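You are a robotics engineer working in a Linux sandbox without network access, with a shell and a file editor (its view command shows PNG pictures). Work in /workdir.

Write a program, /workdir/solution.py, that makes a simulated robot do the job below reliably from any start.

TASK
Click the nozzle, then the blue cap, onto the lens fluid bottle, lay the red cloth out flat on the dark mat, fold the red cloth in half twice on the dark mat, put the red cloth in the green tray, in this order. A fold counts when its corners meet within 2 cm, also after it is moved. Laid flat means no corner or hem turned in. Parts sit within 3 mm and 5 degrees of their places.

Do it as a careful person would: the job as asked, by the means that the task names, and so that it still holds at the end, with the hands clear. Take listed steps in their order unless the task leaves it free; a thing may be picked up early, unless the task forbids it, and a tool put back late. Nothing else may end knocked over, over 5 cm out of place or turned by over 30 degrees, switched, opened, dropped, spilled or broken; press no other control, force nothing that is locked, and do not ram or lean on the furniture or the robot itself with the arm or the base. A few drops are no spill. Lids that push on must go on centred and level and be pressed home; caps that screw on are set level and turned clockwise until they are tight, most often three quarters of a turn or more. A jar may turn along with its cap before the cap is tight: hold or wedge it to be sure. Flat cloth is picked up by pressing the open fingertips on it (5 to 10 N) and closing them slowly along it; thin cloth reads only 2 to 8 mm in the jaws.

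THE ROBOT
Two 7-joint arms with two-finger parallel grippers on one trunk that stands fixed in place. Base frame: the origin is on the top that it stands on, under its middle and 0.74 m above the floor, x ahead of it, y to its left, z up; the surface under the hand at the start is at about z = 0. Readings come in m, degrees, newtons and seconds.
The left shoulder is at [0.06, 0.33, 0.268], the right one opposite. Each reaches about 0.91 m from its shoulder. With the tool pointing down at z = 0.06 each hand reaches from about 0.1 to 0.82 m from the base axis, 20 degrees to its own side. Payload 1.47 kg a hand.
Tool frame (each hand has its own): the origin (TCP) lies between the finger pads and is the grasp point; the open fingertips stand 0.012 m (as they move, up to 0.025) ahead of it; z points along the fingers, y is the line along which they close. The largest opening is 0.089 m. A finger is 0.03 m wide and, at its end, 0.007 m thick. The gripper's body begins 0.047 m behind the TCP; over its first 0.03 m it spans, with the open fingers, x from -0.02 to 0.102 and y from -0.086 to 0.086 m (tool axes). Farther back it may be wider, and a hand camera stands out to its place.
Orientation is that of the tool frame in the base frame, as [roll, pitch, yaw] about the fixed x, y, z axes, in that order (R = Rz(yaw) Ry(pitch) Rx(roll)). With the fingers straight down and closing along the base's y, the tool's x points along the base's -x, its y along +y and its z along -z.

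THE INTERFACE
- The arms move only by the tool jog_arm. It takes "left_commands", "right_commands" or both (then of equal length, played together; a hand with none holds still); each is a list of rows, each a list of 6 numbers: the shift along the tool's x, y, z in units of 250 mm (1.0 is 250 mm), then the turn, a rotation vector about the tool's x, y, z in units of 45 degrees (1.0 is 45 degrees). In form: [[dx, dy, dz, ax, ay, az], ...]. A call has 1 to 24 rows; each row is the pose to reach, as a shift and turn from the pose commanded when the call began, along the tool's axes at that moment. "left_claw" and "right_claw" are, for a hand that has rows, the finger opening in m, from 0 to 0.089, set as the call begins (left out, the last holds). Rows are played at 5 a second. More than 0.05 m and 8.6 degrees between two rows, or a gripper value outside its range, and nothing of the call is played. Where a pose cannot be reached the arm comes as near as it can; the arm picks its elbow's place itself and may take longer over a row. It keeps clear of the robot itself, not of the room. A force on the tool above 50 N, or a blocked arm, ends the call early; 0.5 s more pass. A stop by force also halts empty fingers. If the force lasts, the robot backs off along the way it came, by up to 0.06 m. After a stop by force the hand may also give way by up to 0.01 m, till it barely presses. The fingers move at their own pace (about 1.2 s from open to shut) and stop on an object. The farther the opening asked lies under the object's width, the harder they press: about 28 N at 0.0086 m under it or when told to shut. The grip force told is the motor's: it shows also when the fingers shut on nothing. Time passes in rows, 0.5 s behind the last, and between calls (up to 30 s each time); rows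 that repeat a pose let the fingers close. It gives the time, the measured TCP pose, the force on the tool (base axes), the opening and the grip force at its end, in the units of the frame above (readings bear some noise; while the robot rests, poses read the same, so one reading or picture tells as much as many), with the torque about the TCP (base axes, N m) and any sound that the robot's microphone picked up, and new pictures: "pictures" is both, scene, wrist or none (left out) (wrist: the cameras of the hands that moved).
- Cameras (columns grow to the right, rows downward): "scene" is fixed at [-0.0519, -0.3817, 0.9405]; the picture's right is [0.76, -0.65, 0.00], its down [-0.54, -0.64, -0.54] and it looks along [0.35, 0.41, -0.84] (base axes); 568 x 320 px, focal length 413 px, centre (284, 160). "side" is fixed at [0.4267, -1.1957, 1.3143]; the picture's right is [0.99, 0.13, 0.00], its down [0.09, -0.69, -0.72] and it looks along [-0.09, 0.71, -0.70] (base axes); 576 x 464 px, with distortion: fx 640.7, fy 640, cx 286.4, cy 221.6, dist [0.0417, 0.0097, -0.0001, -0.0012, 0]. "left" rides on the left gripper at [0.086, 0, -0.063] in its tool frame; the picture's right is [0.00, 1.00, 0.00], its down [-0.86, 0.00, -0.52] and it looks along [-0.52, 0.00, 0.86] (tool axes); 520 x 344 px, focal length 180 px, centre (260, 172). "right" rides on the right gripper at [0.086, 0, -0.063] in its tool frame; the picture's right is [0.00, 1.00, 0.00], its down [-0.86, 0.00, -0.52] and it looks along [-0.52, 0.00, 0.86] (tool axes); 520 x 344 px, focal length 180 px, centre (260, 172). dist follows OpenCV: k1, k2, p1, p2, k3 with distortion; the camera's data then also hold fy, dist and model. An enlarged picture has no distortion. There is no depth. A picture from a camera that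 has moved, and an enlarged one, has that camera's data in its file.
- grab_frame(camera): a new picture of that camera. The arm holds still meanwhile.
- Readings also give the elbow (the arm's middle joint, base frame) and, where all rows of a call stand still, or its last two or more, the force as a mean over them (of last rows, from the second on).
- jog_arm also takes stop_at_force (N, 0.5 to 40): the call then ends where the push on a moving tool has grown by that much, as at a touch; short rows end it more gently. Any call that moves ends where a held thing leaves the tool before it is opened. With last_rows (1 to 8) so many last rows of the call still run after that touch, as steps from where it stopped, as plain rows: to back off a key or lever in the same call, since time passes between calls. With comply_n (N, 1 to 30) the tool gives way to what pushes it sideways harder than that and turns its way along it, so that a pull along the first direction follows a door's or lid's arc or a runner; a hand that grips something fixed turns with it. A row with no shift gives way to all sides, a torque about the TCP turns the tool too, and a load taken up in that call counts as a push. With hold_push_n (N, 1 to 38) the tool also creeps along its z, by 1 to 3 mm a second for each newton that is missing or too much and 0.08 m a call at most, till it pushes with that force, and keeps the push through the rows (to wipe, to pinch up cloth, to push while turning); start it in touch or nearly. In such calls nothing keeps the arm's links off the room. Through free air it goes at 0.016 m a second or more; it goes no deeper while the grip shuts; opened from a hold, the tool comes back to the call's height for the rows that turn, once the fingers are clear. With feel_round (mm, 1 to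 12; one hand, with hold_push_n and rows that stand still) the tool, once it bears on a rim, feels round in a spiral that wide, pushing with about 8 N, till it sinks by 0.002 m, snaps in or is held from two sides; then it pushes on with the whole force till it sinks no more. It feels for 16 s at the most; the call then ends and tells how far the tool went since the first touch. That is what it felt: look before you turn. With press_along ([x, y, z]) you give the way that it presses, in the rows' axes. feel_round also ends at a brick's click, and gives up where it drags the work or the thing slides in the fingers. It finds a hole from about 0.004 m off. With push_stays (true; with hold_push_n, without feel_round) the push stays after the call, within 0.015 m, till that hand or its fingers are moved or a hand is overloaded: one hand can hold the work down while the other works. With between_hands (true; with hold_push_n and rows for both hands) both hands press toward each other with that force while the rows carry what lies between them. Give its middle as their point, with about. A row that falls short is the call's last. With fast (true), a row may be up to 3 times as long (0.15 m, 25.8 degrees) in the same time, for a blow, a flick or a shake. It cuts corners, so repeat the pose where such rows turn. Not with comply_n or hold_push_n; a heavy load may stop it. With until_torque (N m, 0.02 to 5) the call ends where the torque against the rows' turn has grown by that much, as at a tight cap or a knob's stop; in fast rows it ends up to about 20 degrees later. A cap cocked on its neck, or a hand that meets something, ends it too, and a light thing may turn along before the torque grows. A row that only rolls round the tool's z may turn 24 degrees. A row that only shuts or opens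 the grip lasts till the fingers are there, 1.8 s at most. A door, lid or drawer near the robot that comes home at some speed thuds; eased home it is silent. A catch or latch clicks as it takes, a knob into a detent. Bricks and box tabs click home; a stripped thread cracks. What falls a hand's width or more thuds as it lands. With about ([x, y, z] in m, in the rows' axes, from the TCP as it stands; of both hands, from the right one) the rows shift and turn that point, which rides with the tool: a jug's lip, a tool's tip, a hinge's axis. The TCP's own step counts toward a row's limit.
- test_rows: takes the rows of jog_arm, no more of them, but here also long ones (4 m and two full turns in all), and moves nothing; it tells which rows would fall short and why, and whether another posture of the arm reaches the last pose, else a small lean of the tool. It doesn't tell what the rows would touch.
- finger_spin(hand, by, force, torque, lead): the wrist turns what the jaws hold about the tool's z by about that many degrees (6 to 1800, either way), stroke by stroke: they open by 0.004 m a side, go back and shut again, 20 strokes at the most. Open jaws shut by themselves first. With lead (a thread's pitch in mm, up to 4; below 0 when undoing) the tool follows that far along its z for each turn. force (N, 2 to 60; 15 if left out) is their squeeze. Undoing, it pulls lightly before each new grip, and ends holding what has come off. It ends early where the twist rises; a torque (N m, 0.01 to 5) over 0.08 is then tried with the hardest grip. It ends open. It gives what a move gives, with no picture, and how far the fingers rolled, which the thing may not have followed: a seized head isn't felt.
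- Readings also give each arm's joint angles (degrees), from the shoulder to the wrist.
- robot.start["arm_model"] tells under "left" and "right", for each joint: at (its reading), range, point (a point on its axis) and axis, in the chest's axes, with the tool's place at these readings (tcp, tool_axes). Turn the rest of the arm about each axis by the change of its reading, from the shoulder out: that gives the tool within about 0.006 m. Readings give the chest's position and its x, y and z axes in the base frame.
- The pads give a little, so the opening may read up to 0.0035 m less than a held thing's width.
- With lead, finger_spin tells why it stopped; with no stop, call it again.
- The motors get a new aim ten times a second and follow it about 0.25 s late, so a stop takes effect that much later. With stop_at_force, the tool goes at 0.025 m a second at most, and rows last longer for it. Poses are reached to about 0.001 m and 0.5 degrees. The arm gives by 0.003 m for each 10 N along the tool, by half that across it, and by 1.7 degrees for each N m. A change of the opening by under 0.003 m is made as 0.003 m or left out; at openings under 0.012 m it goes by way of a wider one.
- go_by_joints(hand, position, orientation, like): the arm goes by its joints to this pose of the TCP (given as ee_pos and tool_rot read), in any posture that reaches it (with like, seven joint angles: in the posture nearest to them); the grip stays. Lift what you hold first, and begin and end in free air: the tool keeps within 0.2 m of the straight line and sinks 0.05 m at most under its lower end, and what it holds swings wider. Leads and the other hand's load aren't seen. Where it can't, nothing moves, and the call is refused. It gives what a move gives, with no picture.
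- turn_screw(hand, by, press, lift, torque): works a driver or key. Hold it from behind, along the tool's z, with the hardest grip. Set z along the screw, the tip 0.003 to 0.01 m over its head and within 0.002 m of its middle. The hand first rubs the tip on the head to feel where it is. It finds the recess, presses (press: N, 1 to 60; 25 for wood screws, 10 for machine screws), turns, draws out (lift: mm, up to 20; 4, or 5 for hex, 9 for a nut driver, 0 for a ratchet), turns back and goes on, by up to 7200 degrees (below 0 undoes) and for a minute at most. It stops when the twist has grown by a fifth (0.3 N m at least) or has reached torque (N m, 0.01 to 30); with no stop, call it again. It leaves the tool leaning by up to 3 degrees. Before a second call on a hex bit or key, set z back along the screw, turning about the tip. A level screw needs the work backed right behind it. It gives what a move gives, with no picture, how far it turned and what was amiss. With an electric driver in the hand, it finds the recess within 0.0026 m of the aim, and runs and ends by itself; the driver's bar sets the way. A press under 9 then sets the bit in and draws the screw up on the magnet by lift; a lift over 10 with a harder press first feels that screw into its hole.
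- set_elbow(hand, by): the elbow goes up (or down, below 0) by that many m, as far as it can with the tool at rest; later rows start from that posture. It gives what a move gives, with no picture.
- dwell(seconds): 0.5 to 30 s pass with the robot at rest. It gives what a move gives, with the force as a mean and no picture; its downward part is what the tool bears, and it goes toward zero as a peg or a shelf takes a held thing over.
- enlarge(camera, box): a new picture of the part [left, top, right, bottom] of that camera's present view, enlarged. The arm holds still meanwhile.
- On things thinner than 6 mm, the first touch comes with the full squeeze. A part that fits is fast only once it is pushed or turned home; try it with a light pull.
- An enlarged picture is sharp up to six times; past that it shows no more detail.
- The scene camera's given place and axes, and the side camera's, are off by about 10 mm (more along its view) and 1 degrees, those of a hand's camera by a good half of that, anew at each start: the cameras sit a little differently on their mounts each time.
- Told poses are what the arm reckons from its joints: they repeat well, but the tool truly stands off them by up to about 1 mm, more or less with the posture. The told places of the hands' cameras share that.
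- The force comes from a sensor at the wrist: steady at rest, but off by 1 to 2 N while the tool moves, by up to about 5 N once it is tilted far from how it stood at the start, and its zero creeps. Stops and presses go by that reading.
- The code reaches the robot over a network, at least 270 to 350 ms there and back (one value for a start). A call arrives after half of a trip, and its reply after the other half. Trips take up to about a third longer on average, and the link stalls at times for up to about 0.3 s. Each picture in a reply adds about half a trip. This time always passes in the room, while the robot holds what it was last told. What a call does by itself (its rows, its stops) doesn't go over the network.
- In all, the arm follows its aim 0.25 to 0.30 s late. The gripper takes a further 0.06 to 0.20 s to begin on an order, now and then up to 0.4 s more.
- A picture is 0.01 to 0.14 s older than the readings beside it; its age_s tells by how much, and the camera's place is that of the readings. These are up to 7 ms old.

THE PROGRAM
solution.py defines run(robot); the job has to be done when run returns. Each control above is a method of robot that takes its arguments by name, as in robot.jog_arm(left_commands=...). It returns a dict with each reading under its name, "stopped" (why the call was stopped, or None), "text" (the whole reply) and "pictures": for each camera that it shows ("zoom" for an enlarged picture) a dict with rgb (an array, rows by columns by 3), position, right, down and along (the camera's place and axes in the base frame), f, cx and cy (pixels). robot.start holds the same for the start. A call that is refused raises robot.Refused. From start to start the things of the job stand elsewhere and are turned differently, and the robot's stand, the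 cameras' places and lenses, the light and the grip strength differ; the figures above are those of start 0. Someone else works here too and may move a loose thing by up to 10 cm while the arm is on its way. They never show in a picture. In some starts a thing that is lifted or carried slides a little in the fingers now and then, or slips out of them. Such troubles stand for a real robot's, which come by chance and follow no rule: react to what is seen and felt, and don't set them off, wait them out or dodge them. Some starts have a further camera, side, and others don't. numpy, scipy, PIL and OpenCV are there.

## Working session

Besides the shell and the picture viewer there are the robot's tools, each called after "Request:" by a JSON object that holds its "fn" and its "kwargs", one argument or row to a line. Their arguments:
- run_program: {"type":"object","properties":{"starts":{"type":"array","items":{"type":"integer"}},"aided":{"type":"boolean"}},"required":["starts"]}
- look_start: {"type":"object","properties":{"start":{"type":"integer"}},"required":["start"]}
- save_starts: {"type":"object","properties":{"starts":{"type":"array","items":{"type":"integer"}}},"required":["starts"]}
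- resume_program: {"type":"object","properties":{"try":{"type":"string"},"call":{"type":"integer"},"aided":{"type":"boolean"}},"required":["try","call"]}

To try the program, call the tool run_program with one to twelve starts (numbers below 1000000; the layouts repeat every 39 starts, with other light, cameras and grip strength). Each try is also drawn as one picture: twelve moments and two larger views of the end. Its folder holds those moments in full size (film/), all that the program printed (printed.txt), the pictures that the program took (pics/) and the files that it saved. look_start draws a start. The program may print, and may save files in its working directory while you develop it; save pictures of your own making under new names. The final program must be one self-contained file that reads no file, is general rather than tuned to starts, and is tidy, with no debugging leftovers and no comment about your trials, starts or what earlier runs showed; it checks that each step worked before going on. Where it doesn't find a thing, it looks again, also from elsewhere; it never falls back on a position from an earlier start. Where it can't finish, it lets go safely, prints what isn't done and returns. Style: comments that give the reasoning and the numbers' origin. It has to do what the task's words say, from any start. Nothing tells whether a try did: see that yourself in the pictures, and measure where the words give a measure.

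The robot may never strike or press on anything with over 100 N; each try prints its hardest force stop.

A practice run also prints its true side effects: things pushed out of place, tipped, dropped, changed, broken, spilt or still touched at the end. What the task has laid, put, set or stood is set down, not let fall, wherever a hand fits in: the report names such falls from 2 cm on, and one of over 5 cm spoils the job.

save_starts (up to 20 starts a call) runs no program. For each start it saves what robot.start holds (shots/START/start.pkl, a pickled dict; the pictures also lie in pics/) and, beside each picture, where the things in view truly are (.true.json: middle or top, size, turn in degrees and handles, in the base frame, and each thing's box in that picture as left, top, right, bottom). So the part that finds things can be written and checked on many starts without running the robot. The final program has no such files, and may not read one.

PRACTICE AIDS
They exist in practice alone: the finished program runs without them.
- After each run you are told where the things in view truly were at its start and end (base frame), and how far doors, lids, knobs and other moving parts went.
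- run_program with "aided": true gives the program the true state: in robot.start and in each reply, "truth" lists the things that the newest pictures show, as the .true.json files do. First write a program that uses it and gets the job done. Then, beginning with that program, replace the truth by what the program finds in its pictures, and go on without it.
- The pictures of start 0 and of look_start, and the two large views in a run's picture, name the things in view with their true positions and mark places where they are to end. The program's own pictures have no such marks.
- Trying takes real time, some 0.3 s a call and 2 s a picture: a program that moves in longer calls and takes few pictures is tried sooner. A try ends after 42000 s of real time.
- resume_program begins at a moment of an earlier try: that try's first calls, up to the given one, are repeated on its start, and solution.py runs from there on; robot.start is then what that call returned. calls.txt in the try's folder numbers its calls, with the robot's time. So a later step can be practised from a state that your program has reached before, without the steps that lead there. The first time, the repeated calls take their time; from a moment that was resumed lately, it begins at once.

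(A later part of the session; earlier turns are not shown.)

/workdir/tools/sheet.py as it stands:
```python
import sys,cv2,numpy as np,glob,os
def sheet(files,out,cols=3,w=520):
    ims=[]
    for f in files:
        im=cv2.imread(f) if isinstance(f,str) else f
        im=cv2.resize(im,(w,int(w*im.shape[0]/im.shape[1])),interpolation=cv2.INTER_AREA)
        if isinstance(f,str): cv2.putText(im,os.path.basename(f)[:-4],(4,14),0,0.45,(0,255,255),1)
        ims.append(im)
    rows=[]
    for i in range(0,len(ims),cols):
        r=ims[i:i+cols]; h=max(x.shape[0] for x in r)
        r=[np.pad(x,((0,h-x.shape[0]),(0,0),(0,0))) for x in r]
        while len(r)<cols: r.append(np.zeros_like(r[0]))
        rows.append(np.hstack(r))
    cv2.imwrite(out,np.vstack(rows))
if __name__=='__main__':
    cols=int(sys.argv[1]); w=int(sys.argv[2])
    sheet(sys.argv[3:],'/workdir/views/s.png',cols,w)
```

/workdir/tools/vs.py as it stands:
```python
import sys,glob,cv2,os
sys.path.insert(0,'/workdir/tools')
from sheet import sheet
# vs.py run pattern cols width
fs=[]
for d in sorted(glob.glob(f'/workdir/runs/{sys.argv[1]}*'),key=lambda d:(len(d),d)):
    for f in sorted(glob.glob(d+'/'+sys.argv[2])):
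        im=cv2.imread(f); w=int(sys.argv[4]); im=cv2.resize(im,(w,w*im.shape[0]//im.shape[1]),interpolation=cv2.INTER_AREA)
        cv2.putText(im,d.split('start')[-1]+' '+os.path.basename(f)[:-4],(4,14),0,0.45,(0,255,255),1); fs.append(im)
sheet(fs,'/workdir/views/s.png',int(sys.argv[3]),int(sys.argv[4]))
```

Request:
{"fn": "run_program", "kwargs": {
  "starts": [3,4,11,16,19,24,35,38],
  "aided": true
}}

```text
start 3: the program ran to its end; ended at 69 s after 48 calls; force stops 1, the hardest at 84 N; side effects: none; picture: runs/009_start3/film.png
truly, at the start (base frame, m): lens fluid bottle middle [0.364, -0.093, 0.037], turned 169.0 degrees; white dropper nozzle middle [0.146, -0.059, 0.014], turned 163.0 degrees; blue dropper cap middle [0.216, -0.139, 0.01], turned -54.0 degrees; red cloth middle [0.258, -0.297, 0.015], its own corners [[0.187, -0.221, 0.002], [0.149, -0.289, 0.017], [0.249, -0.437, 0.001], [0.346, -0.272, 0.001]], 31% lying open; dark mat top [0.405, 0.18, 0.0], turned 90.0 degrees; cloth tray top [0.601, -0.198, 0.004], turned -91.0 degrees; green tray middle [0.601, -0.198, 0.011], turned -91.0 degrees; pegged wooden platter middle [0.305, -0.62, 0.019], turned -90.0 degrees
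truly, at the end (base frame, m): lens fluid bottle middle [0.377, -0.087, 0.037], turned 164.0 degrees; white dropper nozzle middle [0.377, -0.087, 0.08], turned -7.0 degrees; blue dropper cap middle [0.377, -0.087, 0.089], turned -60.0 degrees; red cloth middle [0.258, -0.297, 0.015], its own corners [[0.187, -0.221, 0.002], [0.149, -0.289, 0.017], [0.249, -0.437, 0.001], [0.346, -0.272, 0.001]], 31% lying open; dark mat top [0.405, 0.18, 0.0], turned 90.0 degrees; cloth tray top [0.601, -0.198, 0.004], turned -91.0 degrees; folded green t-shirt middle [0.305, 0.551, 0.03], turned -89.0 degrees; green tray middle [0.601, -0.198, 0.011], turned -91.0 degrees; folded orange t-shirt middle [0.311, 0.557, 0.01], turned -91.0 degrees; small yellow t-shirt middle [0.588, 0.57, 0.035], its own corners (two of the hem, then the upper outer ends) [[0.491, 0.549, 0.002], [0.581, 0.535, 0.001], [0.66, 0.5, 0.001], [0.554, 0.668, 0.001]], the middle of its top edge [0.686, 0.609, 0.008], 23% lying open

start 4: the program ran to its end; ended at 77 s after 50 calls; force stops 0; side effects: none; picture: runs/009_start4/film.png
truly, at the start (base frame, m): lens fluid bottle middle [0.334, -0.086, 0.037], turned -135.0 degrees; white dropper nozzle middle [0.213, -0.155, 0.014], turned 49.0 degrees; blue dropper cap middle [0.15, -0.017, 0.01], turned 162.0 degrees; red cloth middle [0.255, -0.299, 0.017], its own corners [[0.171, -0.231, 0.006], [0.192, -0.301, 0.001], [0.268, -0.43, 0.001], [0.379, -0.32, 0.003]], 28% lying open; dark mat top [0.405, 0.18, 0.0], turned 90.0 degrees; cloth tray top [0.546, -0.214, 0.004], turned -85.0 degrees; green tray middle [0.546, -0.214, 0.011], turned -85.0 degrees; pegged wooden platter middle [0.305, -0.62, 0.019], turned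 -90.0 degrees; nylon glide ring middle [0.12, -0.545, 0.006], turned 90.0 degrees
truly, at the end (base frame, m): lens fluid bottle middle [0.337, -0.083, 0.037], turned -135.0 degrees; white dropper nozzle middle [0.337, -0.083, 0.08], turned -151.0 degrees; blue dropper cap middle [0.337, -0.082, 0.089], turned 37.0 degrees; red cloth middle [0.255, -0.299, 0.017], its own corners [[0.171, -0.231, 0.006], [0.192, -0.301, 0.001], [0.268, -0.43, 0.001], [0.379, -0.32, 0.003]], 28% lying open; dark mat top [0.405, 0.18, 0.0], turned 90.0 degrees; cloth tray top [0.546, -0.214, 0.004], turned -85.0 degrees; folded green t-shirt middle [0.305, 0.551, 0.03], turned -89.0 degrees; green tray middle [0.546, -0.214, 0.011], turned -85.0 degrees; folded orange t-shirt middle [0.311, 0.556, 0.01], turned -91.0 degrees; small yellow t-shirt middle [0.589, 0.57, 0.035], its own corners (two of the hem, then the upper outer ends) [[0.491, 0.548, 0.002], [0.581, 0.534, 0.001], [0.66, 0.499, 0.001], [0.554, 0.668, 0.001]], the middle of its top edge [0.686, 0.609, 0.008], 23% lying open

start 11: the program ran to its end; ended at 83 s after 50 calls; force stops 0; side effects: none; picture: runs/009_start11/film.png
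truly, at the start (base frame, m): lens fluid bottle middle [0.405, -0.056, 0.037], turned -34.0 degrees; white dropper nozzle middle [0.264, -0.058, 0.014], turned -104.0 degrees; blue dropper cap middle [0.316, -0.09, 0.01], turned 132.0 degrees; red cloth middle [0.303, -0.249, 0.016], its own corners [[0.217, -0.185, 0.01], [0.269, -0.231, 0.001], [0.283, -0.377, 0.001], [0.428, -0.242, 0.001]], 31% lying open; dark mat top [0.405, 0.23, 0.0], turned 90.0 degrees; cloth tray top [0.576, -0.104, 0.004], turned -89.0 degrees; green tray middle [0.576, -0.104, 0.011], turned -89.0 degrees; pegged wooden platter middle [0.305, -0.57, 0.019], turned -90.0 degrees
truly, at the end (base frame, m): lens fluid bottle middle [0.408, -0.056, 0.037], turned -34.0 degrees; white dropper nozzle middle [0.408, -0.056, 0.08], turned 84.0 degrees; blue dropper cap middle [0.408, -0.056, 0.089], turned -65.0 degrees; red cloth middle [0.303, -0.249, 0.016], its own corners [[0.217, -0.185, 0.01], [0.269, -0.231, 0.001], [0.283, -0.377, 0.001], [0.428, -0.242, 0.001]], 31% lying open; dark mat top [0.405, 0.23, 0.0], turned 90.0 degrees; cloth tray top [0.576, -0.104, 0.004], turned -89.0 degrees; green tray middle [0.576, -0.104, 0.011], turned -89.0 degrees; folded green t-shirt middle [0.305, 0.601, 0.03], turned -89.0 degrees; folded orange t-shirt middle [0.311, 0.607, 0.01], turned -91.0 degrees; small yellow t-shirt middle [0.588, 0.62, 0.035], its own corners (two of the hem, then the upper outer ends) [[0.491, 0.599, 0.002], [0.581, 0.585, 0.001], [0.66, 0.55, 0.001], [0.554, 0.718, 0.001]], the middle of its top edge [0.686, 0.659, 0.008], 23% lying open

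start 16: the program ran to its end; ended at 78 s after 49 calls; force stops 1, the hardest at 53 N; side effects: none; picture: runs/009_start16/film.png
truly, at the start (base frame, m): lens fluid bottle middle [0.319, -0.033, 0.037], turned 82.0 degrees; white dropper nozzle middle [0.147, 0.013, 0.014], turned 63.0 degrees; blue dropper cap middle [0.145, -0.074, 0.01], turned -27.0 degrees; red cloth middle [0.266, -0.246, 0.015], its own corners [[0.185, -0.185, 0.005], [0.142, -0.219, 0.001], [0.256, -0.378, 0.001], [0.39, -0.297, 0.002]], 33% lying open; dark mat top [0.405, 0.23, 0.0], turned 90.0 degrees; cloth tray top [0.571, -0.143, 0.004], turned -63.0 degrees; green tray middle [0.571, -0.143, 0.011], turned -63.0 degrees; pegged wooden platter middle [0.305, -0.57, 0.019], turned -90.0 degrees
truly, at the end (base frame, m): lens fluid bottle middle [0.319, -0.025, 0.037], turned 84.0 degrees; white dropper nozzle middle [0.319, -0.025, 0.08], turned -80.0 degrees; blue dropper cap middle [0.319, -0.025, 0.088], turned 156.0 degrees; red cloth middle [0.266, -0.246, 0.015], its own corners [[0.185, -0.185, 0.005], [0.142, -0.219, 0.001], [0.256, -0.378, 0.001], [0.39, -0.297, 0.002]], 33% lying open; dark mat top [0.405, 0.23, 0.0], turned 90.0 degrees; cloth tray top [0.571, -0.143, 0.004], turned -63.0 degrees; folded green t-shirt middle [0.305, 0.601, 0.03], turned -89.0 degrees; green tray middle [0.571, -0.143, 0.011], turned -63.0 degrees; folded orange t-shirt middle [0.311, 0.607, 0.01], turned -91.0 degrees; small yellow t-shirt middle [0.588, 0.62, 0.035], its own corners (two of the hem, then the upper outer ends) [[0.491, 0.599, 0.002], [0.581, 0.585, 0.001], [0.66, 0.55, 0.001], [0.554, 0.718, 0.001]], the middle of its top edge [0.686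, 0.659, 0.008], 23% lying open

start 19: the program ran to its end; ended at 69 s after 48 calls; force stops 1, the hardest at 50 N; side effects: none; picture: runs/009_start19/film.png
truly, at the start (base frame, m): lens fluid bottle middle [0.21, -0.084, 0.037], turned 160.0 degrees; white dropper nozzle middle [0.317, -0.089, 0.014], turned 106.0 degrees; blue dropper cap middle [0.065, -0.077, 0.01], turned 168.0 degrees; red cloth middle [0.282, -0.295, 0.016], its own corners [[0.199, -0.232, 0.001], [0.243, -0.3, 0.003], [0.268, -0.424, 0.001], [0.416, -0.324, 0.001]], 31% lying open; dark mat top [0.405, 0.18, 0.0], turned 90.0 degrees; cloth tray top [0.569, -0.175, 0.004], turned -67.0 degrees; pegged wooden platter middle [0.305, -0.62, 0.019], turned -90.0 degrees; window handle middle [0.779, -0.543, 0.537], turned to 0.0 degrees (shut 0.0, open 90.0); green tray middle [0.569, -0.175, 0.011], turned -67.0 degrees
truly, at the end (base frame, m): lens fluid bottle middle [0.216, -0.078, 0.037], turned 158.0 degrees; white dropper nozzle middle [0.217, -0.078, 0.08], turned 134.0 degrees; blue dropper cap middle [0.217, -0.078, 0.088], turned 16.0 degrees; red cloth middle [0.282, -0.295, 0.016], its own corners [[0.199, -0.232, 0.001], [0.243, -0.3, 0.003], [0.268, -0.424, 0.001], [0.416, -0.324, 0.001]], 31% lying open; dark mat top [0.405, 0.18, 0.0], turned 90.0 degrees; cloth tray top [0.569, -0.175, 0.004], turned -67.0 degrees; folded green t-shirt middle [0.305, 0.551, 0.03], turned -89.0 degrees; folded orange t-shirt middle [0.311, 0.557, 0.01], turned -91.0 degrees; green tray middle [0.569, -0.175, 0.011], turned -67.0 degrees; small yellow t-shirt middle [0.588, 0.57, 0.035], its own corners (two of the hem, then the upper outer ends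) [[0.491, 0.549, 0.002], [0.581, 0.535, 0.001], [0.66, 0.5, 0.001], [0.554, 0.668, 0.001]], the middle of its top edge [0.686, 0.609, 0.008], 23% lying open
truly, parts that move: window handle turns from 0 (shut) to 90 (open) degrees: 0 at the start, 0 to 0 on the way, 0 at the end

start 24: the program ran to its end; ended at 72 s after 48 calls; force stops 1, the hardest at 50 N; side effects: none; picture: runs/009_start24/film.png
truly, at the start (base frame, m): lens fluid bottle middle [0.247, -0.057, 0.037], turned -21.0 degrees; white dropper nozzle middle [0.322, -0.168, 0.014], turned -26.0 degrees; blue dropper cap middle [0.092, -0.081, 0.01], turned -20.0 degrees; red cloth middle [0.253, -0.249, 0.016], its own corners [[0.167, -0.185, 0.01], [0.219, -0.231, 0.001], [0.233, -0.377, 0.001], [0.378, -0.242, 0.001]], 31% lying open; dark mat top [0.355, 0.23, 0.0], turned 90.0 degrees; cloth tray top [0.515, -0.084, 0.004], turned -56.0 degrees; green tray middle [0.515, -0.084, 0.011], turned -56.0 degrees
truly, at the end (base frame, m): lens fluid bottle middle [0.245, -0.054, 0.037], turned -21.0 degrees; white dropper nozzle middle [0.246, -0.053, 0.081], turned 57.0 degrees; blue dropper cap middle [0.247, -0.053, 0.09], turned -160.0 degrees; red cloth middle [0.253, -0.249, 0.016], its own corners [[0.167, -0.185, 0.01], [0.219, -0.231, 0.001], [0.233, -0.377, 0.001], [0.378, -0.242, 0.001]], 31% lying open; dark mat top [0.355, 0.23, 0.0], turned 90.0 degrees; cloth tray top [0.515, -0.084, 0.004], turned -56.0 degrees; folded green t-shirt middle [0.255, 0.601, 0.03], turned -89.0 degrees; green tray middle [0.515, -0.084, 0.011], turned -56.0 degrees; folded orange t-shirt middle [0.261, 0.607, 0.01], turned -91.0 degrees; small yellow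 t-shirt middle [0.538, 0.62, 0.035], its own corners (two of the hem, then the upper outer ends) [[0.441, 0.599, 0.002], [0.531, 0.585, 0.001], [0.61, 0.549, 0.001], [0.504, 0.718, 0.001]], the middle of its top edge [0.636, 0.659, 0.008], 23% lying open

start 35: the program ran to its end; ended at 76 s after 48 calls; force stops 2, the hardest at 59 N; side effects: none; picture: runs/009_start35/film.png
truly, at the start (base frame, m): lens fluid bottle middle [0.37, -0.113, 0.037], turned -103.0 degrees; white dropper nozzle middle [0.28, -0.042, 0.014], turned -37.0 degrees; blue dropper cap middle [0.242, -0.115, 0.01], turned -2.0 degrees; red cloth middle [0.271, -0.26, 0.018], its own corners [[0.191, -0.195, 0.001], [0.169, -0.27, 0.001], [0.256, -0.396, 0.001], [0.376, -0.234, 0.001]], 31% lying open; dark mat top [0.405, 0.23, 0.0], turned 90.0 degrees; cloth tray top [0.572, -0.104, 0.004], turned -72.0 degrees; green tray middle [0.572, -0.104, 0.011], turned -72.0 degrees; pegged wooden platter middle [0.305, -0.57, 0.019], turned -90.0 degrees
truly, at the end (base frame, m): lens fluid bottle middle [0.381, -0.096, 0.037], turned -109.0 degrees; white dropper nozzle middle [0.28, -0.101, 0.014], turned -39.0 degrees; blue dropper cap middle [0.331, -0.136, 0.012], turned 28.0 degrees; red cloth middle [0.271, -0.26, 0.018], its own corners [[0.191, -0.195, 0.001], [0.167, -0.27, 0.001], [0.256, -0.396, 0.001], [0.376, -0.234, 0.001]], 32% lying open; dark mat top [0.405, 0.23, 0.0], turned 90.0 degrees; cloth tray top [0.572, -0.104, 0.004], turned -72.0 degrees; green tray middle [0.572, -0.104, 0.011], turned -72.0 degrees; folded green t-shirt middle [0.305, 0.601, 0.03], turned -89.0 degrees; folded orange t-shirt middle [0.311, 0.607, 0.01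], turned -91.0 degrees; small yellow t-shirt middle [0.588, 0.62, 0.035], its own corners (two of the hem, then the upper outer ends) [[0.491, 0.599, 0.002], [0.581, 0.585, 0.001], [0.66, 0.55, 0.001], [0.554, 0.718, 0.001]], the middle of its top edge [0.686, 0.659, 0.008], 23% lying open

start 38: the program ran to its end; ended at 64 s after 47 calls; force stops 1, the hardest at 55 N; side effects: none; picture: runs/009_start38/film.png
truly, at the start (base frame, m): lens fluid bottle middle [0.168, -0.115, 0.037], turned -144.0 degrees; white dropper nozzle middle [0.365, -0.062, 0.014], turned -147.0 degrees; blue dropper cap middle [0.271, -0.108, 0.01], turned -80.0 degrees; red cloth middle [0.303, -0.249, 0.016], its own corners [[0.217, -0.185, 0.01], [0.269, -0.231, 0.001], [0.283, -0.377, 0.001], [0.428, -0.242, 0.001]], 31% lying open; dark mat top [0.405, 0.23, 0.0], turned 90.0 degrees; cloth tray top [0.586, -0.086, 0.004], turned -80.0 degrees; green tray middle [0.586, -0.086, 0.011], turned -80.0 degrees
truly, at the end (base frame, m): lens fluid bottle middle [0.175, -0.102, 0.037], turned -147.0 degrees; white dropper nozzle middle [0.175, -0.102, 0.08], turned -132.0 degrees; blue dropper cap middle [0.175, -0.102, 0.089], turned -43.0 degrees; red cloth middle [0.303, -0.249, 0.016], its own corners [[0.217, -0.184, 0.009], [0.269, -0.231, 0.001], [0.283, -0.377, 0.001], [0.428, -0.242, 0.001]], 31% lying open; dark mat top [0.405, 0.23, 0.0], turned 90.0 degrees; cloth tray top [0.586, -0.086, 0.004], turned -80.0 degrees; folded green t-shirt middle [0.305, 0.601, 0.03], turned -89.0 degrees; folded orange t-shirt middle [0.311, 0.607, 0.01], turned -91.0 degrees; nylon glide ring middle [0.12, -0.495, 0.006], turned 90.0 degrees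; green tray middle [0.586, -0.086, 0.011], turned -80.0 degrees; small yellow t-shirt middle [0.588, 0.62, 0.035], its own corners (two of the hem, then the upper outer ends) [[0.491, 0.599, 0.002], [0.581, 0.585, 0.001], [0.66, 0.55, 0.001], [0.554, 0.718, 0.001]], the middle of its top edge [0.686, 0.659, 0.008], 23% lying open
```

```bash
cd /workdir; for s in 4 3 35; do echo == $s; grep -v "^  #[1-5] " runs/009_start$s/log.txt | cut -c1-330 | awk 'NR>2'; done
```

```text
== 4
OFFSET 0
  #6 jog_arm t15.6 real8 {} | r n7 [0.2134, -0.1552, 0.0268] F[0.2, -0.1, 0.1] w0.05 g0.1 
  #7 jog_arm t17.2 real9 {'right_claw': 0.0} | r n1 [0.2133, -0.1552, 0.0268] F[0.2, 0.0, 0.1] w0.0264 g28.0 
  #9 jog_arm t23.3 real15 {} | r n24 [0.31, -0.0995, 0.1399] F[-0.1, 0.2, 0.1] w0.0264 g27.5 
  #10 jog_arm t25.6 real17 {} | r n7 [0.334, -0.086, 0.1128] F[-0.1, 0.0, 0.0] w0.0264 g28.4 
over [('lens ', [0.334, -0.086, 0.037], 0), ('white', [0.333, -0.086, 0.1], 0), ('blue ', [0.15, -0.017, 0.01], 0)]
  #14 jog_arm t29.0 real21 {'stop_at_force': 3} | r n14 [0.3349, -0.0852, 0.0997] F[0.2, 0.3, 0.8] w0.0264 g27.9 stopped in row 7 (right hand): the force on the tool changed by as much as was asked; the commanded pose now lies on the row's line, as far along as the tool got
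touch [('lens ', [0.334, -0.086, 0.037], 0), ('white', [0.334, -0.085, 0.087], 0), ('blue ', [0.15, -0.017, 0.01], 0)]
  #16 jog_arm t31.1 real23 {'hold_push_n': 8} | r n4 [0.3357, -0.0848, 0.0994] F[-0.9, -0.9, 7.9] w0.0264 g28.0 
  #17 jog_arm t33.0 real25 {'hold_push_n': 15} | r n4 [0.3363, -0.0844, 0.099] F[-1.8, -1.4, 14.2] w0.0264 g28.4 
  #18 jog_arm t34.6 real27 {'hold_push_n': 25} | r n4 [0.337, -0.0845, 0.0921] F[-3.4, -3.9, 17.4] w0.0264 g27.7 heard: snap
  #19 jog_arm t36.3 real29 {'hold_push_n': 36} | r n4 [0.3393, -0.0826, 0.0907] F[-7.4, -6.0, 37.6] w0.026 g28.0 
pushed [('lens ', [0.338, -0.083, 0.037], 1), ('white', [0.338, -0.083, 0.08], 1), ('blue ', [0.15, -0.017, 0.01], 0)]
  #23 jog_arm t39.7 real34 {'right_claw': 0.06} | r n1 [0.3398, -0.0825, 0.0908] F[0.1, 0.3, 0.1] w0.0597 g0.1 
  #24 jog_arm t41.6 real35 {} | r n5 [0.3353, -0.0853, 0.1428] F[0.2, -0.1, -0.1] w0.0597 g0.2 
after [('lens ', [0.339, -0.083, 0.037], 0), ('white', [0.339, -0.083, 0.08], 1), ('blue ', [0.15, -0.017, 0.01], 0)]
  #28 jog_arm t47.6 real39 {'right_claw': 0.05} | r n19 [0.1459, -0.0195, 0.1249] F[0.0, 0.1, 0.1] w0.0496 g0.0 
  #29 jog_arm t50.4 real40 {} | r n7 [0.1449, -0.0173, 0.023] F[-3.3, -5.5, 28.9] w0.0488 g10.1 
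  #30 jog_arm t52.4 real42 {'right_claw': 0.0} | r n1 [0.1461, -0.0141, 0.0251] F[-1.1, -2.2, 29.8] w0.0239 g28.2 
  #32 jog_arm t58.5 real48 {} | r n24 [0.3357, -0.0854, 0.1195] F[-1.7, -0.7, 8.0] w0.0239 g27.9 
  #33 jog_arm t59.7 real49 {} | r n1 [0.3358, -0.0854, 0.1194] F[-1.1, -0.4, 7.4] w0.0239 g28.3 
over [('lens ', [0.339, -0.083, 0.037], 0), ('white', [0.339, -0.082, 0.08], 1), ('blue ', [0.331, -0.086, 0.104], 0)]
  #37 jog_arm t62.3 real53 {'stop_at_force': 3} | r n15 [0.3352, -0.0854, 0.1193] F[0.1, 0.1, 0.3] w0.0239 g27.4 stopped in row 2 (right hand): the force on the tool changed by as much as was asked; the commanded pose now lies on the row's line, as far along as the tool got
touch [('lens ', [0.339, -0.083, 0.037], 0), ('white', [0.339, -0.082, 0.08], 1), ('blue ', [0.33, -0.087, 0.104], 0)]
  #39 jog_arm t64.4 real55 {'hold_push_n': 8} | r n4 [0.3359, -0.0852, 0.1193] F[-1.1, -1.2, 7.8] w0.0239 g27.7 
  #40 jog_arm t66.0 real57 {'hold_push_n': 15} | r n4 [0.337, -0.0841, 0.1189] F[-2.0, -1.8, 14.5] w0.0239 g27.3 
  #41 jog_arm t67.7 real60 {'hold_push_n': 25} | r n4 [0.3387, -0.0827, 0.1111] F[-1.9, -0.1, 20.6] w0.0239 g27.7 
  #42 jog_arm t69.3 real62 {'hold_push_n': 36} | r n4 [0.34, -0.0819, 0.1024] F[0.0, -0.3, 27.5] w0.0232 g27.3 
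pushed [('lens ', [0.337, -0.082, 0.037], 0), ('white', [0.337, -0.083, 0.08], 1), ('blue ', [0.332, -0.083, 0.091], 22)]
  #46 jog_arm t73.5 real68 {'right_claw': 0.06} | r n1 [0.3401, -0.0819, 0.1029] F[0.1, 0.2, -0.2] w0.0604 g0.0 
  #47 jog_arm t75.1 real68 {} | r n4 [0.3342, -0.085, 0.1453] F[-0.1, 0.3, 0.1] w0.0604 g0.0 
after [('lens ', [0.337, -0.083, 0.037], 0), ('white', [0.337, -0.083, 0.08], 0), ('blue ', [0.337, -0.082, 0.089], 0)]
== 3
OFFSET 0
  #6 jog_arm t15.5 real8 {'right_claw': 0.0} | r n1 [0.1461, -0.0597, 0.027] F[-0.1, 0.3, 0.3] w0.027 g27.5 
  #8 jog_arm t21.5 real13 {} | r n24 [0.3544, -0.0917, 0.1399] F[0.0, 0.3, 0.0] w0.027 g27.7 
  #9 jog_arm t23.0 real15 {} | r n3 [0.3639, -0.0939, 0.1128] F[0.2, -0.1, 0.1] w0.027 g27.5 
over [('lens ', [0.364, -0.093, 0.037], 0), ('white', [0.364, -0.094, 0.1], 0), ('blue ', [0.216, -0.139, 0.01], 0)]
  #13 jog_arm t26.4 real18 {'stop_at_force': 3} | r n14 [0.3643, -0.0935, 0.0997] F[0.0, 0.0, -0.6] w0.027 g28.0 stopped in row 7 (right hand): the force on the tool changed by as much as was asked; the commanded pose now lies on the row's line, as far along as the tool got
touch [('lens ', [0.364, -0.094, 0.037], 0), ('white', [0.364, -0.093, 0.087], 1), ('blue ', [0.216, -0.139, 0.01], 0)]
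  #15 jog_arm t28.4 real21 {'hold_push_n': 8} | r n4 [0.365, -0.0927, 0.0998] F[-2.3, -2.0, 8.3] w0.027 g28.3 
  #16 jog_arm t30.0 real23 {'hold_push_n': 15} | r n4 [0.3662, -0.0919, 0.099] F[-3.0, -2.5, 15.1] w0.0262 g28.3 
  #17 jog_arm t31.7 real24 {'hold_push_n': 25} | r n4 [0.3667, -0.0915, 0.0925] F[-3.7, -3.2, 18.7] w0.0262 g28.1 heard: snap
  #18 jog_arm t33.3 real26 {'hold_push_n': 36} | r n4 [0.3694, -0.0894, 0.0909] F[-7.2, -4.8, 37.0] w0.0262 g28.1 
pushed [('lens ', [0.369, -0.089, 0.037], 1), ('white', [0.369, -0.089, 0.08], 1), ('blue ', [0.216, -0.139, 0.01], 0)]
  #22 jog_arm t37.1 real32 {'right_claw': 0.06} | r n1 [0.3699, -0.089, 0.0912] F[0.2, 0.0, 0.3] w0.0597 g0.0 
  #23 jog_arm t39.0 real33 {} | r n5 [0.3653, -0.0925, 0.1408] F[-0.2, 0.0, 0.2] w0.0597 g0.2 
after [('lens ', [0.37, -0.089, 0.037], 0), ('white', [0.37, -0.089, 0.08], 0), ('blue ', [0.216, -0.139, 0.01], 0)]
  #27 jog_arm t42.7 real36 {'right_claw': 0.05} | r n4 [0.2122, -0.1417, 0.1246] F[-0.2, 0.3, 0.5] w0.0498 g0.0 
  #28 jog_arm t44.8 real37 {} | r n7 [0.2101, -0.1421, 0.0234] F[-2.0, -1.3, 5.7] w0.0502 g0.4 stops so far: 1, the hardest at 84 N / stopped in row 7 (right hand): the force on the tool passed its limit at 84 N (the readings are from after the stop); the commanded pose is now the measured one
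  #29 jog_arm t46.9 real38 {'right_claw': 0.0} | r n1 [0.211, -0.1408, 0.0258] F[-2.2, -0.2, 8.6] w0.0232 g27.6 stops so far: 1, the hardest at 84 N
  #31 jog_arm t50.5 real42 {} | r n12 [0.3696, -0.0892, 0.1328] F[0.0, 0.0, 0.2] w0.0232 g28.1 stops so far: 1, the hardest at 84 N
over [('lens ', [0.37, -0.089, 0.037], 0), ('white', [0.37, -0.089, 0.08], 0), ('blue ', [0.375, -0.088, 0.117], 1)]
  #35 jog_arm t54.5 real47 {'stop_at_force': 3} | r n15 [0.3701, -0.0884, 0.1111] F[0.5, 0.0, 0.6] w0.0232 g28.0 stops so far: 1, the hardest at 84 N / stopped in row 10 (right hand): the force on the tool changed by as much as was asked; the commanded pose now lies on the row's line, as far along as the tool got
touch [('lens ', [0.371, -0.088, 0.037], 0), ('white', [0.371, -0.088, 0.08], 0), ('blue ', [0.376, -0.088, 0.095], 1)]
  #37 jog_arm t56.6 real50 {'hold_push_n': 8} | r n4 [0.3708, -0.0879, 0.1109] F[0.1, -0.3, 7.1] w0.0232 g27.8 stops so far: 1, the hardest at 84 N
  #38 jog_arm t58.2 real52 {'hold_push_n': 15} | r n4 [0.371, -0.0874, 0.1108] F[-3.2, -2.5, 16.0] w0.0232 g28.0 stops so far: 1, the hardest at 84 N
  #39 jog_arm t59.8 real55 {'hold_push_n': 25} | r n4 [0.3726, -0.0865, 0.1104] F[-5.5, -2.0, 24.9] w0.0232 g27.7 stops so far: 1, the hardest at 84 N
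  #40 jog_arm t61.5 real57 {'hold_push_n': 36} | r n4 [0.3741, -0.086, 0.103] F[-7.1, -4.9, 32.5] w0.0232 g27.8 stops so far: 1, the hardest at 84 N
pushed [('lens ', [0.376, -0.085, 0.037], 0), ('white', [0.376, -0.085, 0.08], 0), ('blue ', [0.381, -0.085, 0.092], 18)]
  #44 jog_arm t65.8 real63 {'right_claw': 0.06} | r n1 [0.3737, -0.0864, 0.1025] F[0.0, 0.1, 0.3] w0.0604 g0.0 stops so far: 1, the hardest at 84 N
  #45 jog_arm t67.4 real64 {} | r n4 [0.37, -0.0889, 0.1425] F[-0.1, -0.3, 0.4] w0.06 g0.0 stops so far: 1, the hardest at 84 N
after [('lens ', [0.377, -0.087, 0.037], 0), ('white', [0.377, -0.087, 0.08], 0), ('blue ', [0.377, -0.087, 0.089], 0)]
== 35
OFFSET 0
  #6 jog_arm t15.1 real8 {'right_claw': 0.0} | r n1 [0.28, -0.0427, 0.0265] F[-0.1, 0.1, 0.0] w0.0 g22.2 
  #8 jog_arm t21.2 real12 {} | r n24 [0.37, -0.1131, 0.1128] F[-0.5, 0.0, -0.3] w0.0 g22.4 
over [('lens ', [0.37, -0.113, 0.037], 0), ('white', [0.28, -0.101, 0.014], 0), ('blue ', [0.242, -0.115, 0.01], 0)]
  #12 jog_arm t24.8 real15 {'stop_at_force': 3} | r n14 [0.3703, -0.1126, 0.0984] F[0.1, -0.1, -0.2] w0.0 g22.1 stopped in row 7 (right hand): the force on the tool changed by as much as was asked; the commanded pose now lies on the row's line, as far along as the tool got
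touch [('lens ', [0.37, -0.113, 0.037], 0), ('white', [0.28, -0.101, 0.014], 0), ('blue ', [0.242, -0.115, 0.01], 0)]
  #14 jog_arm t26.9 real16 {'hold_push_n': 8} | r n4 [0.3705, -0.1126, 0.0982] F[-2.3, 0.2, 8.3] w0.0 g22.1 
  #15 jog_arm t28.5 real18 {'hold_push_n': 15} | r n4 [0.3719, -0.112, 0.0981] F[-4.3, -1.8, 16.5] w0.0 g22.2 
  #16 jog_arm t30.1 real19 {'hold_push_n': 25} | r n4 [0.3727, -0.1117, 0.0976] F[-5.7, -4.0, 24.6] w0.0 g21.6 
  #17 jog_arm t31.8 real20 {'hold_push_n': 36} | r n4 [0.3764, -0.109, 0.0977] F[-5.7, -4.7, 38.5] w0.0 g21.8 
pushed [('lens ', [0.376, -0.109, 0.037], 0), ('white', [0.28, -0.101, 0.014], 0), ('blue ', [0.242, -0.115, 0.01], 0)]
  #21 jog_arm t36.2 real24 {'right_claw': 0.06} | r n1 [0.3761, -0.1093, 0.098] F[0.0, -0.1, 0.0] w0.06 g0.1 
  #22 jog_arm t38.1 real25 {} | r n5 [0.3705, -0.1126, 0.1401] F[0.2, 0.0, 0.0] w0.06 g0.2 
after [('lens ', [0.376, -0.098, 0.037], 0), ('white', [0.28, -0.101, 0.014], 0), ('blue ', [0.242, -0.115, 0.01], 0)]
  #26 jog_arm t45.0 real29 {'right_claw': 0.05} | r n23 [0.2358, -0.119, 0.1218] F[-0.2, 0.0, -0.5] w0.05 g0.0 
  #27 jog_arm t48.0 real33 {} | r n7 [0.2353, -0.118, 0.0219] F[-15.2, -7.1, 42.4] w0.052 g15.7 
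  #28 jog_arm t49.0 real34 {'right_claw': 0.0} | r n1 [0.236, -0.1155, 0.0252] F[-1.3, 1.5, 6.0] w0.0236 g14.5 stops so far: 1, the hardest at 59 N / stopped in row 1 (right hand): the force on the tool passed its limit at 59 N (the readings are from after the stop); the commanded pose is now the measured one
  #30 jog_arm t55.2 real40 {} | r n24 [0.3584, -0.101, 0.1375] F[-0.3, -0.1, -0.6] w0.0236 g28.0 stops so far: 1, the hardest at 59 N
  #31 jog_arm t57.1 real41 {} | r n5 [0.3754, -0.0996, 0.1309] F[0.1, -0.1, -0.2] w0.0236 g27.8 stops so far: 1, the hardest at 59 N
over [('lens ', [0.376, -0.098, 0.037], 0), ('white', [0.28, -0.101, 0.014], 0), ('blue ', [0.37, -0.1, 0.116], 0)]
  #35 jog_arm t62.2 real46 {'stop_at_force': 3} | r n15 [0.3756, -0.0995, 0.0991] F[-0.2, -0.2, 0.2] w0.0236 g27.8 stops so far: 1, the hardest at 59 N / stopped in row 13 (right hand): the force on the tool changed by as much as was asked; the commanded pose now lies on the row's line, as far along as the tool got
touch [('lens ', [0.377, -0.098, 0.037], 0), ('white', [0.28, -0.101, 0.014], 0), ('blue ', [0.37, -0.1, 0.084], 0)]
  #37 jog_arm t64.4 real49 {'hold_push_n': 8} | r n4 [0.3769, -0.0984, 0.0985] F[-1.9, 0.1, 8.1] w0.0236 g28.3 stops so far: 1, the hardest at 59 N
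  #38 jog_arm t66.1 real50 {'hold_push_n': 15} | r n4 [0.377, -0.0984, 0.0982] F[-3.5, -2.1, 16.3] w0.0236 g27.8 stops so far: 1, the hardest at 59 N
  #39 jog_arm t67.8 real52 {'hold_push_n': 25} | r n4 [0.3784, -0.0976, 0.0928] F[-4.9, -1.7, 23.6] w0.0232 g28.2 stops so far: 1, the hardest at 59 N
  #40 jog_arm t69.7 real55 {'hold_push_n': 36} | r n4 [0.3796, -0.0974, 0.0912] F[-0.4, -0.2, 1.6] w0.0232 g27.9 stops so far: 2, the hardest at 59 N / stopped in row 4 (right hand): the force on the tool passed its limit at 58 N (the readings are from after the stop); the commanded pose is now the measured one
pushed [('lens ', [0.381, -0.096, 0.037], 0), ('white', [0.28, -0.101, 0.014], 0), ('blue ', [0.369, -0.098, 0.08], 30)]
  #44 jog_arm t72.9 real58 {'right_claw': 0.06} | r n1 [0.3794, -0.0969, 0.0904] F[0.3, 0.0, -0.4] w0.06 g0.0 stops so far: 2, the hardest at 59 N
  #45 jog_arm t74.7 real59 {} | r n5 [0.3797, -0.097, 0.1591] F[0.0, 0.0, -0.3] w0.06 g0.0 stops so far: 2, the hardest at 59 N
after [('lens ', [0.381, -0.096, 0.037], 0), ('white', [0.28, -0.101, 0.014], 0), ('blue ', [0.331, -0.136, 0.012], 90)]
```

```bash
cd /workdir; for s in 11 16 19 24 38; do echo == $s; grep -E "OFFSET|hold_push|stop_at|^over|^touch|^pushed|^after" runs/009_start$s/log.txt | sed -e 's/stopped in row.*asked.*//; s/stops so far.*N//; s/jog_arm//; s/real[0-9]*//' | cut -c1-200; done; python3 tools/vs.py 009_start1 'v_*' 4 400
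```

```text
== 11
OFFSET 0.002
over [('lens ', [0.405, -0.056, 0.037], 0), ('white', [0.405, -0.058, 0.1], 0), ('blue ', [0.316, -0.09, 0.01], 0)]
  #13  t28.2  {'stop_at_force': 3} | r n14 [0.4058, -0.0569, 0.1003] F[-0.3, 0.1, 0.2] w0.0259 g28.2 
touch [('lens ', [0.405, -0.056, 0.037], 0), ('white', [0.406, -0.057, 0.087], 0), ('blue ', [0.316, -0.09, 0.01], 0)]
  #15  t30.5  {'hold_push_n': 8} | r n4 [0.4067, -0.057, 0.1003] F[-1.8, -0.2, 7.0] w0.0259 g28.1 
  #16  t32.2  {'hold_push_n': 15} | r n4 [0.4072, -0.0566, 0.0995] F[-3.0, -2.2, 15.3] w0.0259 g28.0 
  #17  t33.9  {'hold_push_n': 25} | r n4 [0.4081, -0.055, 0.0962] F[-6.5, -3.6, 24.1] w0.0259 g28.2 
  #18  t35.6  {'hold_push_n': 36} | r n4 [0.4097, -0.0544, 0.0908] F[-8.0, -5.6, 36.9] w0.0259 g27.7 heard: snap
pushed [('lens ', [0.409, -0.054, 0.037], 1), ('white', [0.41, -0.054, 0.08], 1), ('blue ', [0.316, -0.09, 0.01], 0)]
after [('lens ', [0.41, -0.054, 0.037], 0), ('white', [0.41, -0.054, 0.08], 1), ('blue ', [0.316, -0.09, 0.01], 0)]
over [('lens ', [0.41, -0.054, 0.037], 1), ('white', [0.411, -0.054, 0.08], 1), ('blue ', [0.406, -0.058, 0.104], 0)]
  #37  t67.7  {'stop_at_force': 3} | r n15 [0.4068, -0.0594, 0.1099] F[0.5, 0.2, 0.8] w0.0237 g27.4 
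touch [('lens ', [0.407, -0.057, 0.037], 0), ('white', [0.407, -0.057, 0.08], 0), ('blue ', [0.403, -0.06, 0.095], 0)]
  #39  t69.9  {'hold_push_n': 8} | r n4 [0.4077, -0.0582, 0.11] F[-1.4, -1.0, 8.4] w0.0237 g27.5 
  #40  t71.7  {'hold_push_n': 15} | r n4 [0.409, -0.0573, 0.11] F[-2.2, -1.3, 15.1] w0.0237 g28.4 
  #41  t73.4  {'hold_push_n': 25} | r n4 [0.4101, -0.0563, 0.1031] F[-2.7, -3.4, 24.2] w0.023 g28.2 
  #42  t75.1  {'hold_push_n': 36} | r n4 [0.4109, -0.0557, 0.1025] F[-6.1, -5.4, 35.3] w0.023 g27.9 
pushed [('lens ', [0.408, -0.056, 0.037], 0), ('white', [0.408, -0.056, 0.08], 0), ('blue ', [0.407, -0.056, 0.089], 7)]
after [('lens ', [0.408, -0.056, 0.037], 0), ('white', [0.408, -0.056, 0.08], 0), ('blue ', [0.408, -0.056, 0.089], 0)]
== 16
OFFSET 0.002
over [('lens ', [0.319, -0.033, 0.037], 0), ('white', [0.318, -0.031, 0.104], 0), ('blue ', [0.145, -0.074, 0.01], 0)]
  #13  t27.4  {'stop_at_force': 3} | r n14 [0.3178, -0.0318, 0.0955] F[0.0, -0.1, 0.2] w0.026 g27.8 
touch [('lens ', [0.319, -0.033, 0.037], 0), ('white', [0.318, -0.032, 0.087], 0), ('blue ', [0.145, -0.074, 0.01], 0)]
  #15  t29.6  {'hold_push_n': 8} | r n4 [0.3191, -0.0306, 0.0957] F[-1.0, -2.1, 9.2] w0.026 g27.9 
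  #16  t31.4  {'hold_push_n': 15} | r n4 [0.3192, -0.0305, 0.0956] F[-3.4, -3.4, 16.1] w0.026 g27.9 
  #17  t33.1  {'hold_push_n': 25} | r n4 [0.3208, -0.029, 0.0936] F[-3.5, -3.8, 21.2] w0.026 g27.9 
  #18  t34.8  {'hold_push_n': 36} | r n4 [0.322, -0.0285, 0.0907] F[-6.4, -8.9, 36.5] w0.026 g28.2 
pushed [('lens ', [0.321, -0.029, 0.037], 0), ('white', [0.322, -0.028, 0.086], 3), ('blue ', [0.145, -0.074, 0.01], 0)]
after [('lens ', [0.322, -0.029, 0.037], 0), ('white', [0.322, -0.028, 0.086], 3), ('blue ', [0.145, -0.074, 0.01], 0)]
over [('lens ', [0.322, -0.029, 0.037], 0), ('white', [0.322, -0.028, 0.086], 3), ('blue ', [0.317, -0.029, 0.117], 0)]
  #36  t63.4  {'stop_at_force': 3} | r n15 [0.3213, -0.0273, 0.1242] F[-0.1, 0.0, 0.0] w0.0232 g27.9  / 
touch [('lens ', [0.322, -0.029, 0.037], 0), ('white', [0.321, -0.029, 0.087], 2), ('blue ', [0.317, -0.029, 0.109], 0)]
  #38  t65.6  {'hold_push_n': 8} | r n4 [0.3221, -0.0265, 0.1169] F[0.0, -0.4, 7.2] w0.0232 g27.9 
  #39  t67.3  {'hold_push_n': 15} | r n4 [0.3242, -0.0259, 0.1156] F[2.1, -2.7, 13.6] w0.0232 g27.7 
  #40  t69.1  {'hold_push_n': 25} | r n4 [0.3219, -0.0255, 0.1059] F[-3.3, -1.9, 17.4] w0.0232 g27.9 heard: snap / 
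  #41  t70.8  {'hold_push_n': 36} | r n4 [0.3237, -0.0237, 0.1032] F[-7.7, -7.3, 37.7] w0.0232 g27.9 heard: snap / 
pushed [('lens ', [0.319, -0.025, 0.037], 0), ('white', [0.319, -0.025, 0.08], 0), ('blue ', [0.319, -0.025, 0.088], 0)]
after [('lens ', [0.319, -0.025, 0.037], 0), ('white', [0.319, -0.025, 0.08], 0), ('blue ', [0.319, -0.025, 0.088], 0)]
== 19
OFFSET 0.002
over [('lens ', [0.21, -0.084, 0.037], 0), ('white', [0.212, -0.083, 0.1], 0), ('blue ', [0.065, -0.077, 0.01], 0)]
  #12  t19.5  {'stop_at_force': 3} | r n14 [0.2122, -0.0829, 0.1003] F[-0.3, 0.2, 0.4] w0.0264 g27.6 
touch [('lens ', [0.21, -0.084, 0.037], 0), ('white', [0.212, -0.083, 0.087], 1), ('blue ', [0.065, -0.077, 0.01], 0)]
  #14  t21.7  {'hold_push_n': 8} | r n4 [0.2126, -0.0823, 0.1] F[0.5, -1.1, 6.8] w0.0264 g28.1 
  #15  t23.4  {'hold_push_n': 15} | r n4 [0.2122, -0.082, 0.097] F[-3.3, -2.5, 13.2] w0.0264 g28.1 
  #16  t25.1  {'hold_push_n': 25} | r n4 [0.2128, -0.0811, 0.0922] F[-4.5, -4.6, 22.3] w0.026 g28.0 heard: snap
  #17  t26.8  {'hold_push_n': 36} | r n4 [0.2145, -0.08, 0.0908] F[-1.9, -6.3, 34.0] w0.026 g28.2 
pushed [('lens ', [0.214, -0.081, 0.037], 1), ('white', [0.214, -0.08, 0.08], 1), ('blue ', [0.065, -0.077, 0.01], 0)]
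after [('lens ', [0.215, -0.08, 0.037], 0), ('white', [0.215, -0.08, 0.08], 0), ('blue ', [0.065, -0.077, 0.01], 0)]
over [('lens ', [0.215, -0.08, 0.037], 0), ('white', [0.215, -0.08, 0.08], 0), ('blue ', [0.215, -0.081, 0.117], 0)]
  #35  t54.7  {'stop_at_force': 3} | r n15 [0.217, -0.079, 0.1047] F[-0.5, -0.1, 0.8] w0.0236 g27.9  / 
touch [('lens ', [0.215, -0.081, 0.037], 0), ('white', [0.215, -0.081, 0.08], 0), ('blue ', [0.215, -0.081, 0.089], 0)]
  #37  t56.9  {'hold_push_n': 8} | r n4 [0.2173, -0.0785, 0.1046] F[-1.0, -1.4, 7.7] w0.0236 g27.8 
  #38  t58.6  {'hold_push_n': 15} | r n4 [0.2177, -0.0782, 0.1046] F[-3.4, -2.9, 15.6] w0.0236 g27.6 
  #39  t60.3  {'hold_push_n': 25} | r n4 [0.2183, -0.0771, 0.1035] F[-4.9, -5.5, 25.9] w0.0236 g28.5 heard: snap / 
  #40  t62.0  {'hold_push_n': 36} | r n4 [0.219, -0.0761, 0.1032] F[-5.2, -7.7, 35.4] w0.0236 g28.0 
pushed [('lens ', [0.217, -0.078, 0.037], 0), ('white', [0.217, -0.078, 0.08], 0), ('blue ', [0.217, -0.078, 0.088], 1)]
after [('lens ', [0.216, -0.078, 0.037], 0), ('white', [0.217, -0.078, 0.08], 0), ('blue ', [0.217, -0.078, 0.088], 0)]
== 24
OFFSET 0.001
over [('lens ', [0.247, -0.057, 0.037], 0), ('white', [0.248, -0.056, 0.1], 0), ('blue ', [0.092, -0.081, 0.01], 0)]
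  #12  t21.8  {'stop_at_force': 3} | r n14 [0.2482, -0.0559, 0.101] F[-0.7, -0.2, 0.7] w0.0267 g27.8 
touch [('lens ', [0.247, -0.057, 0.037], 0), ('white', [0.248, -0.056, 0.088], 0), ('blue ', [0.092, -0.081, 0.01], 0)]
  #14  t24.0  {'hold_push_n': 8} | r n4 [0.2483, -0.0559, 0.1007] F[-1.8, -1.5, 8.9] w0.0267 g27.6 
  #15  t25.7  {'hold_push_n': 15} | r n4 [0.2489, -0.0554, 0.0982] F[-2.6, -3.3, 13.8] w0.0267 g28.3 
  #16  t27.3  {'hold_push_n': 25} | r n4 [0.2501, -0.0545, 0.0938] F[-3.2, -4.4, 22.2] w0.0267 g28.0 
  #17  t29.0  {'hold_push_n': 36} | r n4 [0.2513, -0.0529, 0.0907] F[-3.7, -8.7, 36.8] w0.0267 g27.8 
pushed [('lens ', [0.249, -0.054, 0.037], 0), ('white', [0.252, -0.052, 0.083], 17), ('blue ', [0.092, -0.081, 0.01], 0)]
after [('lens ', [0.249, -0.053, 0.037], 0), ('white', [0.253, -0.051, 0.084], 17), ('blue ', [0.092, -0.081, 0.01], 0)]
over [('lens ', [0.249, -0.053, 0.037], 0), ('white', [0.253, -0.051, 0.084], 17), ('blue ', [0.246, -0.056, 0.116], 0)]
  #35  t57.4  {'stop_at_force': 3} | r n15 [0.2504, -0.0542, 0.1229] F[-0.5, -0.1, 0.6] w0.0239 g27.3  / 
touch [('lens ', [0.249, -0.053, 0.037], 0), ('white', [0.253, -0.051, 0.084], 17), ('blue ', [0.246, -0.056, 0.107], 0)]
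  #37  t59.6  {'hold_push_n': 8} | r n4 [0.2518, -0.0528, 0.1228] F[-1.3, -0.7, 7.8] w0.0239 g27.9 
  #38  t61.2  {'hold_push_n': 15} | r n4 [0.2535, -0.0511, 0.1215] F[2.8, 0.7, 10.3] w0.0239 g27.9 
  #39  t62.9  {'hold_push_n': 25} | r n4 [0.2521, -0.0522, 0.1071] F[-4.4, -4.9, 23.3] w0.0239 g27.7 
  #40  t64.5  {'hold_push_n': 36} | r n4 [0.2542, -0.0489, 0.1049] F[-3.8, -4.6, 34.7] w0.0239 g28.0 heard: snap, snap / 
pushed [('lens ', [0.246, -0.053, 0.038], 4), ('white', [0.249, -0.051, 0.082], 7), ('blue ', [0.251, -0.051, 0.09], 8)]
after [('lens ', [0.245, -0.054, 0.037], 0), ('white', [0.246, -0.053, 0.081], 4), ('blue ', [0.247, -0.053, 0.09], 4)]
== 38
OFFSET 0.003
over [('lens ', [0.168, -0.115, 0.037], 0), ('white', [0.169, -0.112, 0.1], 0), ('blue ', [0.271, -0.108, 0.01], 0)]
  #12  t20.3  {'stop_at_force': 3} | r n14 [0.1693, -0.1122, 0.1011] F[-0.1, 0.1, 0.5] w0.0264 g28.2 
touch [('lens ', [0.168, -0.115, 0.037], 0), ('white', [0.17, -0.112, 0.088], 0), ('blue ', [0.271, -0.108, 0.01], 0)]
  #14  t22.5  {'hold_push_n': 8} | r n4 [0.1695, -0.1113, 0.101] F[-1.4, -0.5, 6.9] w0.0264 g28.4 
  #15  t24.3  {'hold_push_n': 15} | r n4 [0.1697, -0.1108, 0.0997] F[0.2, -1.9, 12.0] w0.0264 g27.7 
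  #16  t26.0  {'hold_push_n': 25} | r n4 [0.1704, -0.1096, 0.0938] F[-1.9, -3.2, 18.5] w0.0264 g27.4 
  #17  t27.7  {'hold_push_n': 36} | r n4 [0.1715, -0.1077, 0.0906] F[-4.8, -7.1, 35.8] w0.026 g28.2 heard: snap
pushed [('lens ', [0.171, -0.108, 0.037], 1), ('white', [0.172, -0.107, 0.08], 1), ('blue ', [0.271, -0.108, 0.01], 0)]
after [('lens ', [0.172, -0.107, 0.037], 0), ('white', [0.172, -0.107, 0.08], 0), ('blue ', [0.271, -0.108, 0.01], 0)]
over [('lens ', [0.172, -0.107, 0.037], 0), ('white', [0.172, -0.107, 0.08], 0), ('blue ', [0.173, -0.107, 0.116], 0)]
  #34  t49.0  {'stop_at_force': 3} | r n15 [0.1732, -0.1065, 0.1089] F[-0.1, 0.2, -0.1] w0.0236 g27.7  / 
touch [('lens ', [0.172, -0.106, 0.037], 0), ('white', [0.172, -0.106, 0.08], 0), ('blue ', [0.174, -0.106, 0.094], 0)]
  #36  t51.2  {'hold_push_n': 8} | r n4 [0.1731, -0.1047, 0.1043] F[-1.6, -1.2, 10.7] w0.0236 g28.1 
  #37  t52.9  {'hold_push_n': 15} | r n4 [0.173, -0.1045, 0.1042] F[-0.8, -3.2, 14.2] w0.0236 g27.5 
  #38  t54.6  {'hold_push_n': 25} | r n4 [0.1736, -0.1038, 0.1027] F[-1.1, -7.5, 26.7] w0.0232 g27.8 
  #39  t56.3  {'hold_push_n': 36} | r n4 [0.1743, -0.1025, 0.1021] F[-3.3, -8.9, 35.5] w0.0232 g28.1 heard: snap / 
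pushed [('lens ', [0.175, -0.102, 0.037], 0), ('white', [0.175, -0.102, 0.08], 0), ('blue ', [0.175, -0.102, 0.088], 0)]
after [('lens ', [0.175, -0.102, 0.037], 0), ('white', [0.175, -0.102, 0.08], 0), ('blue ', [0.175, -0.102, 0.089], 0)]
```

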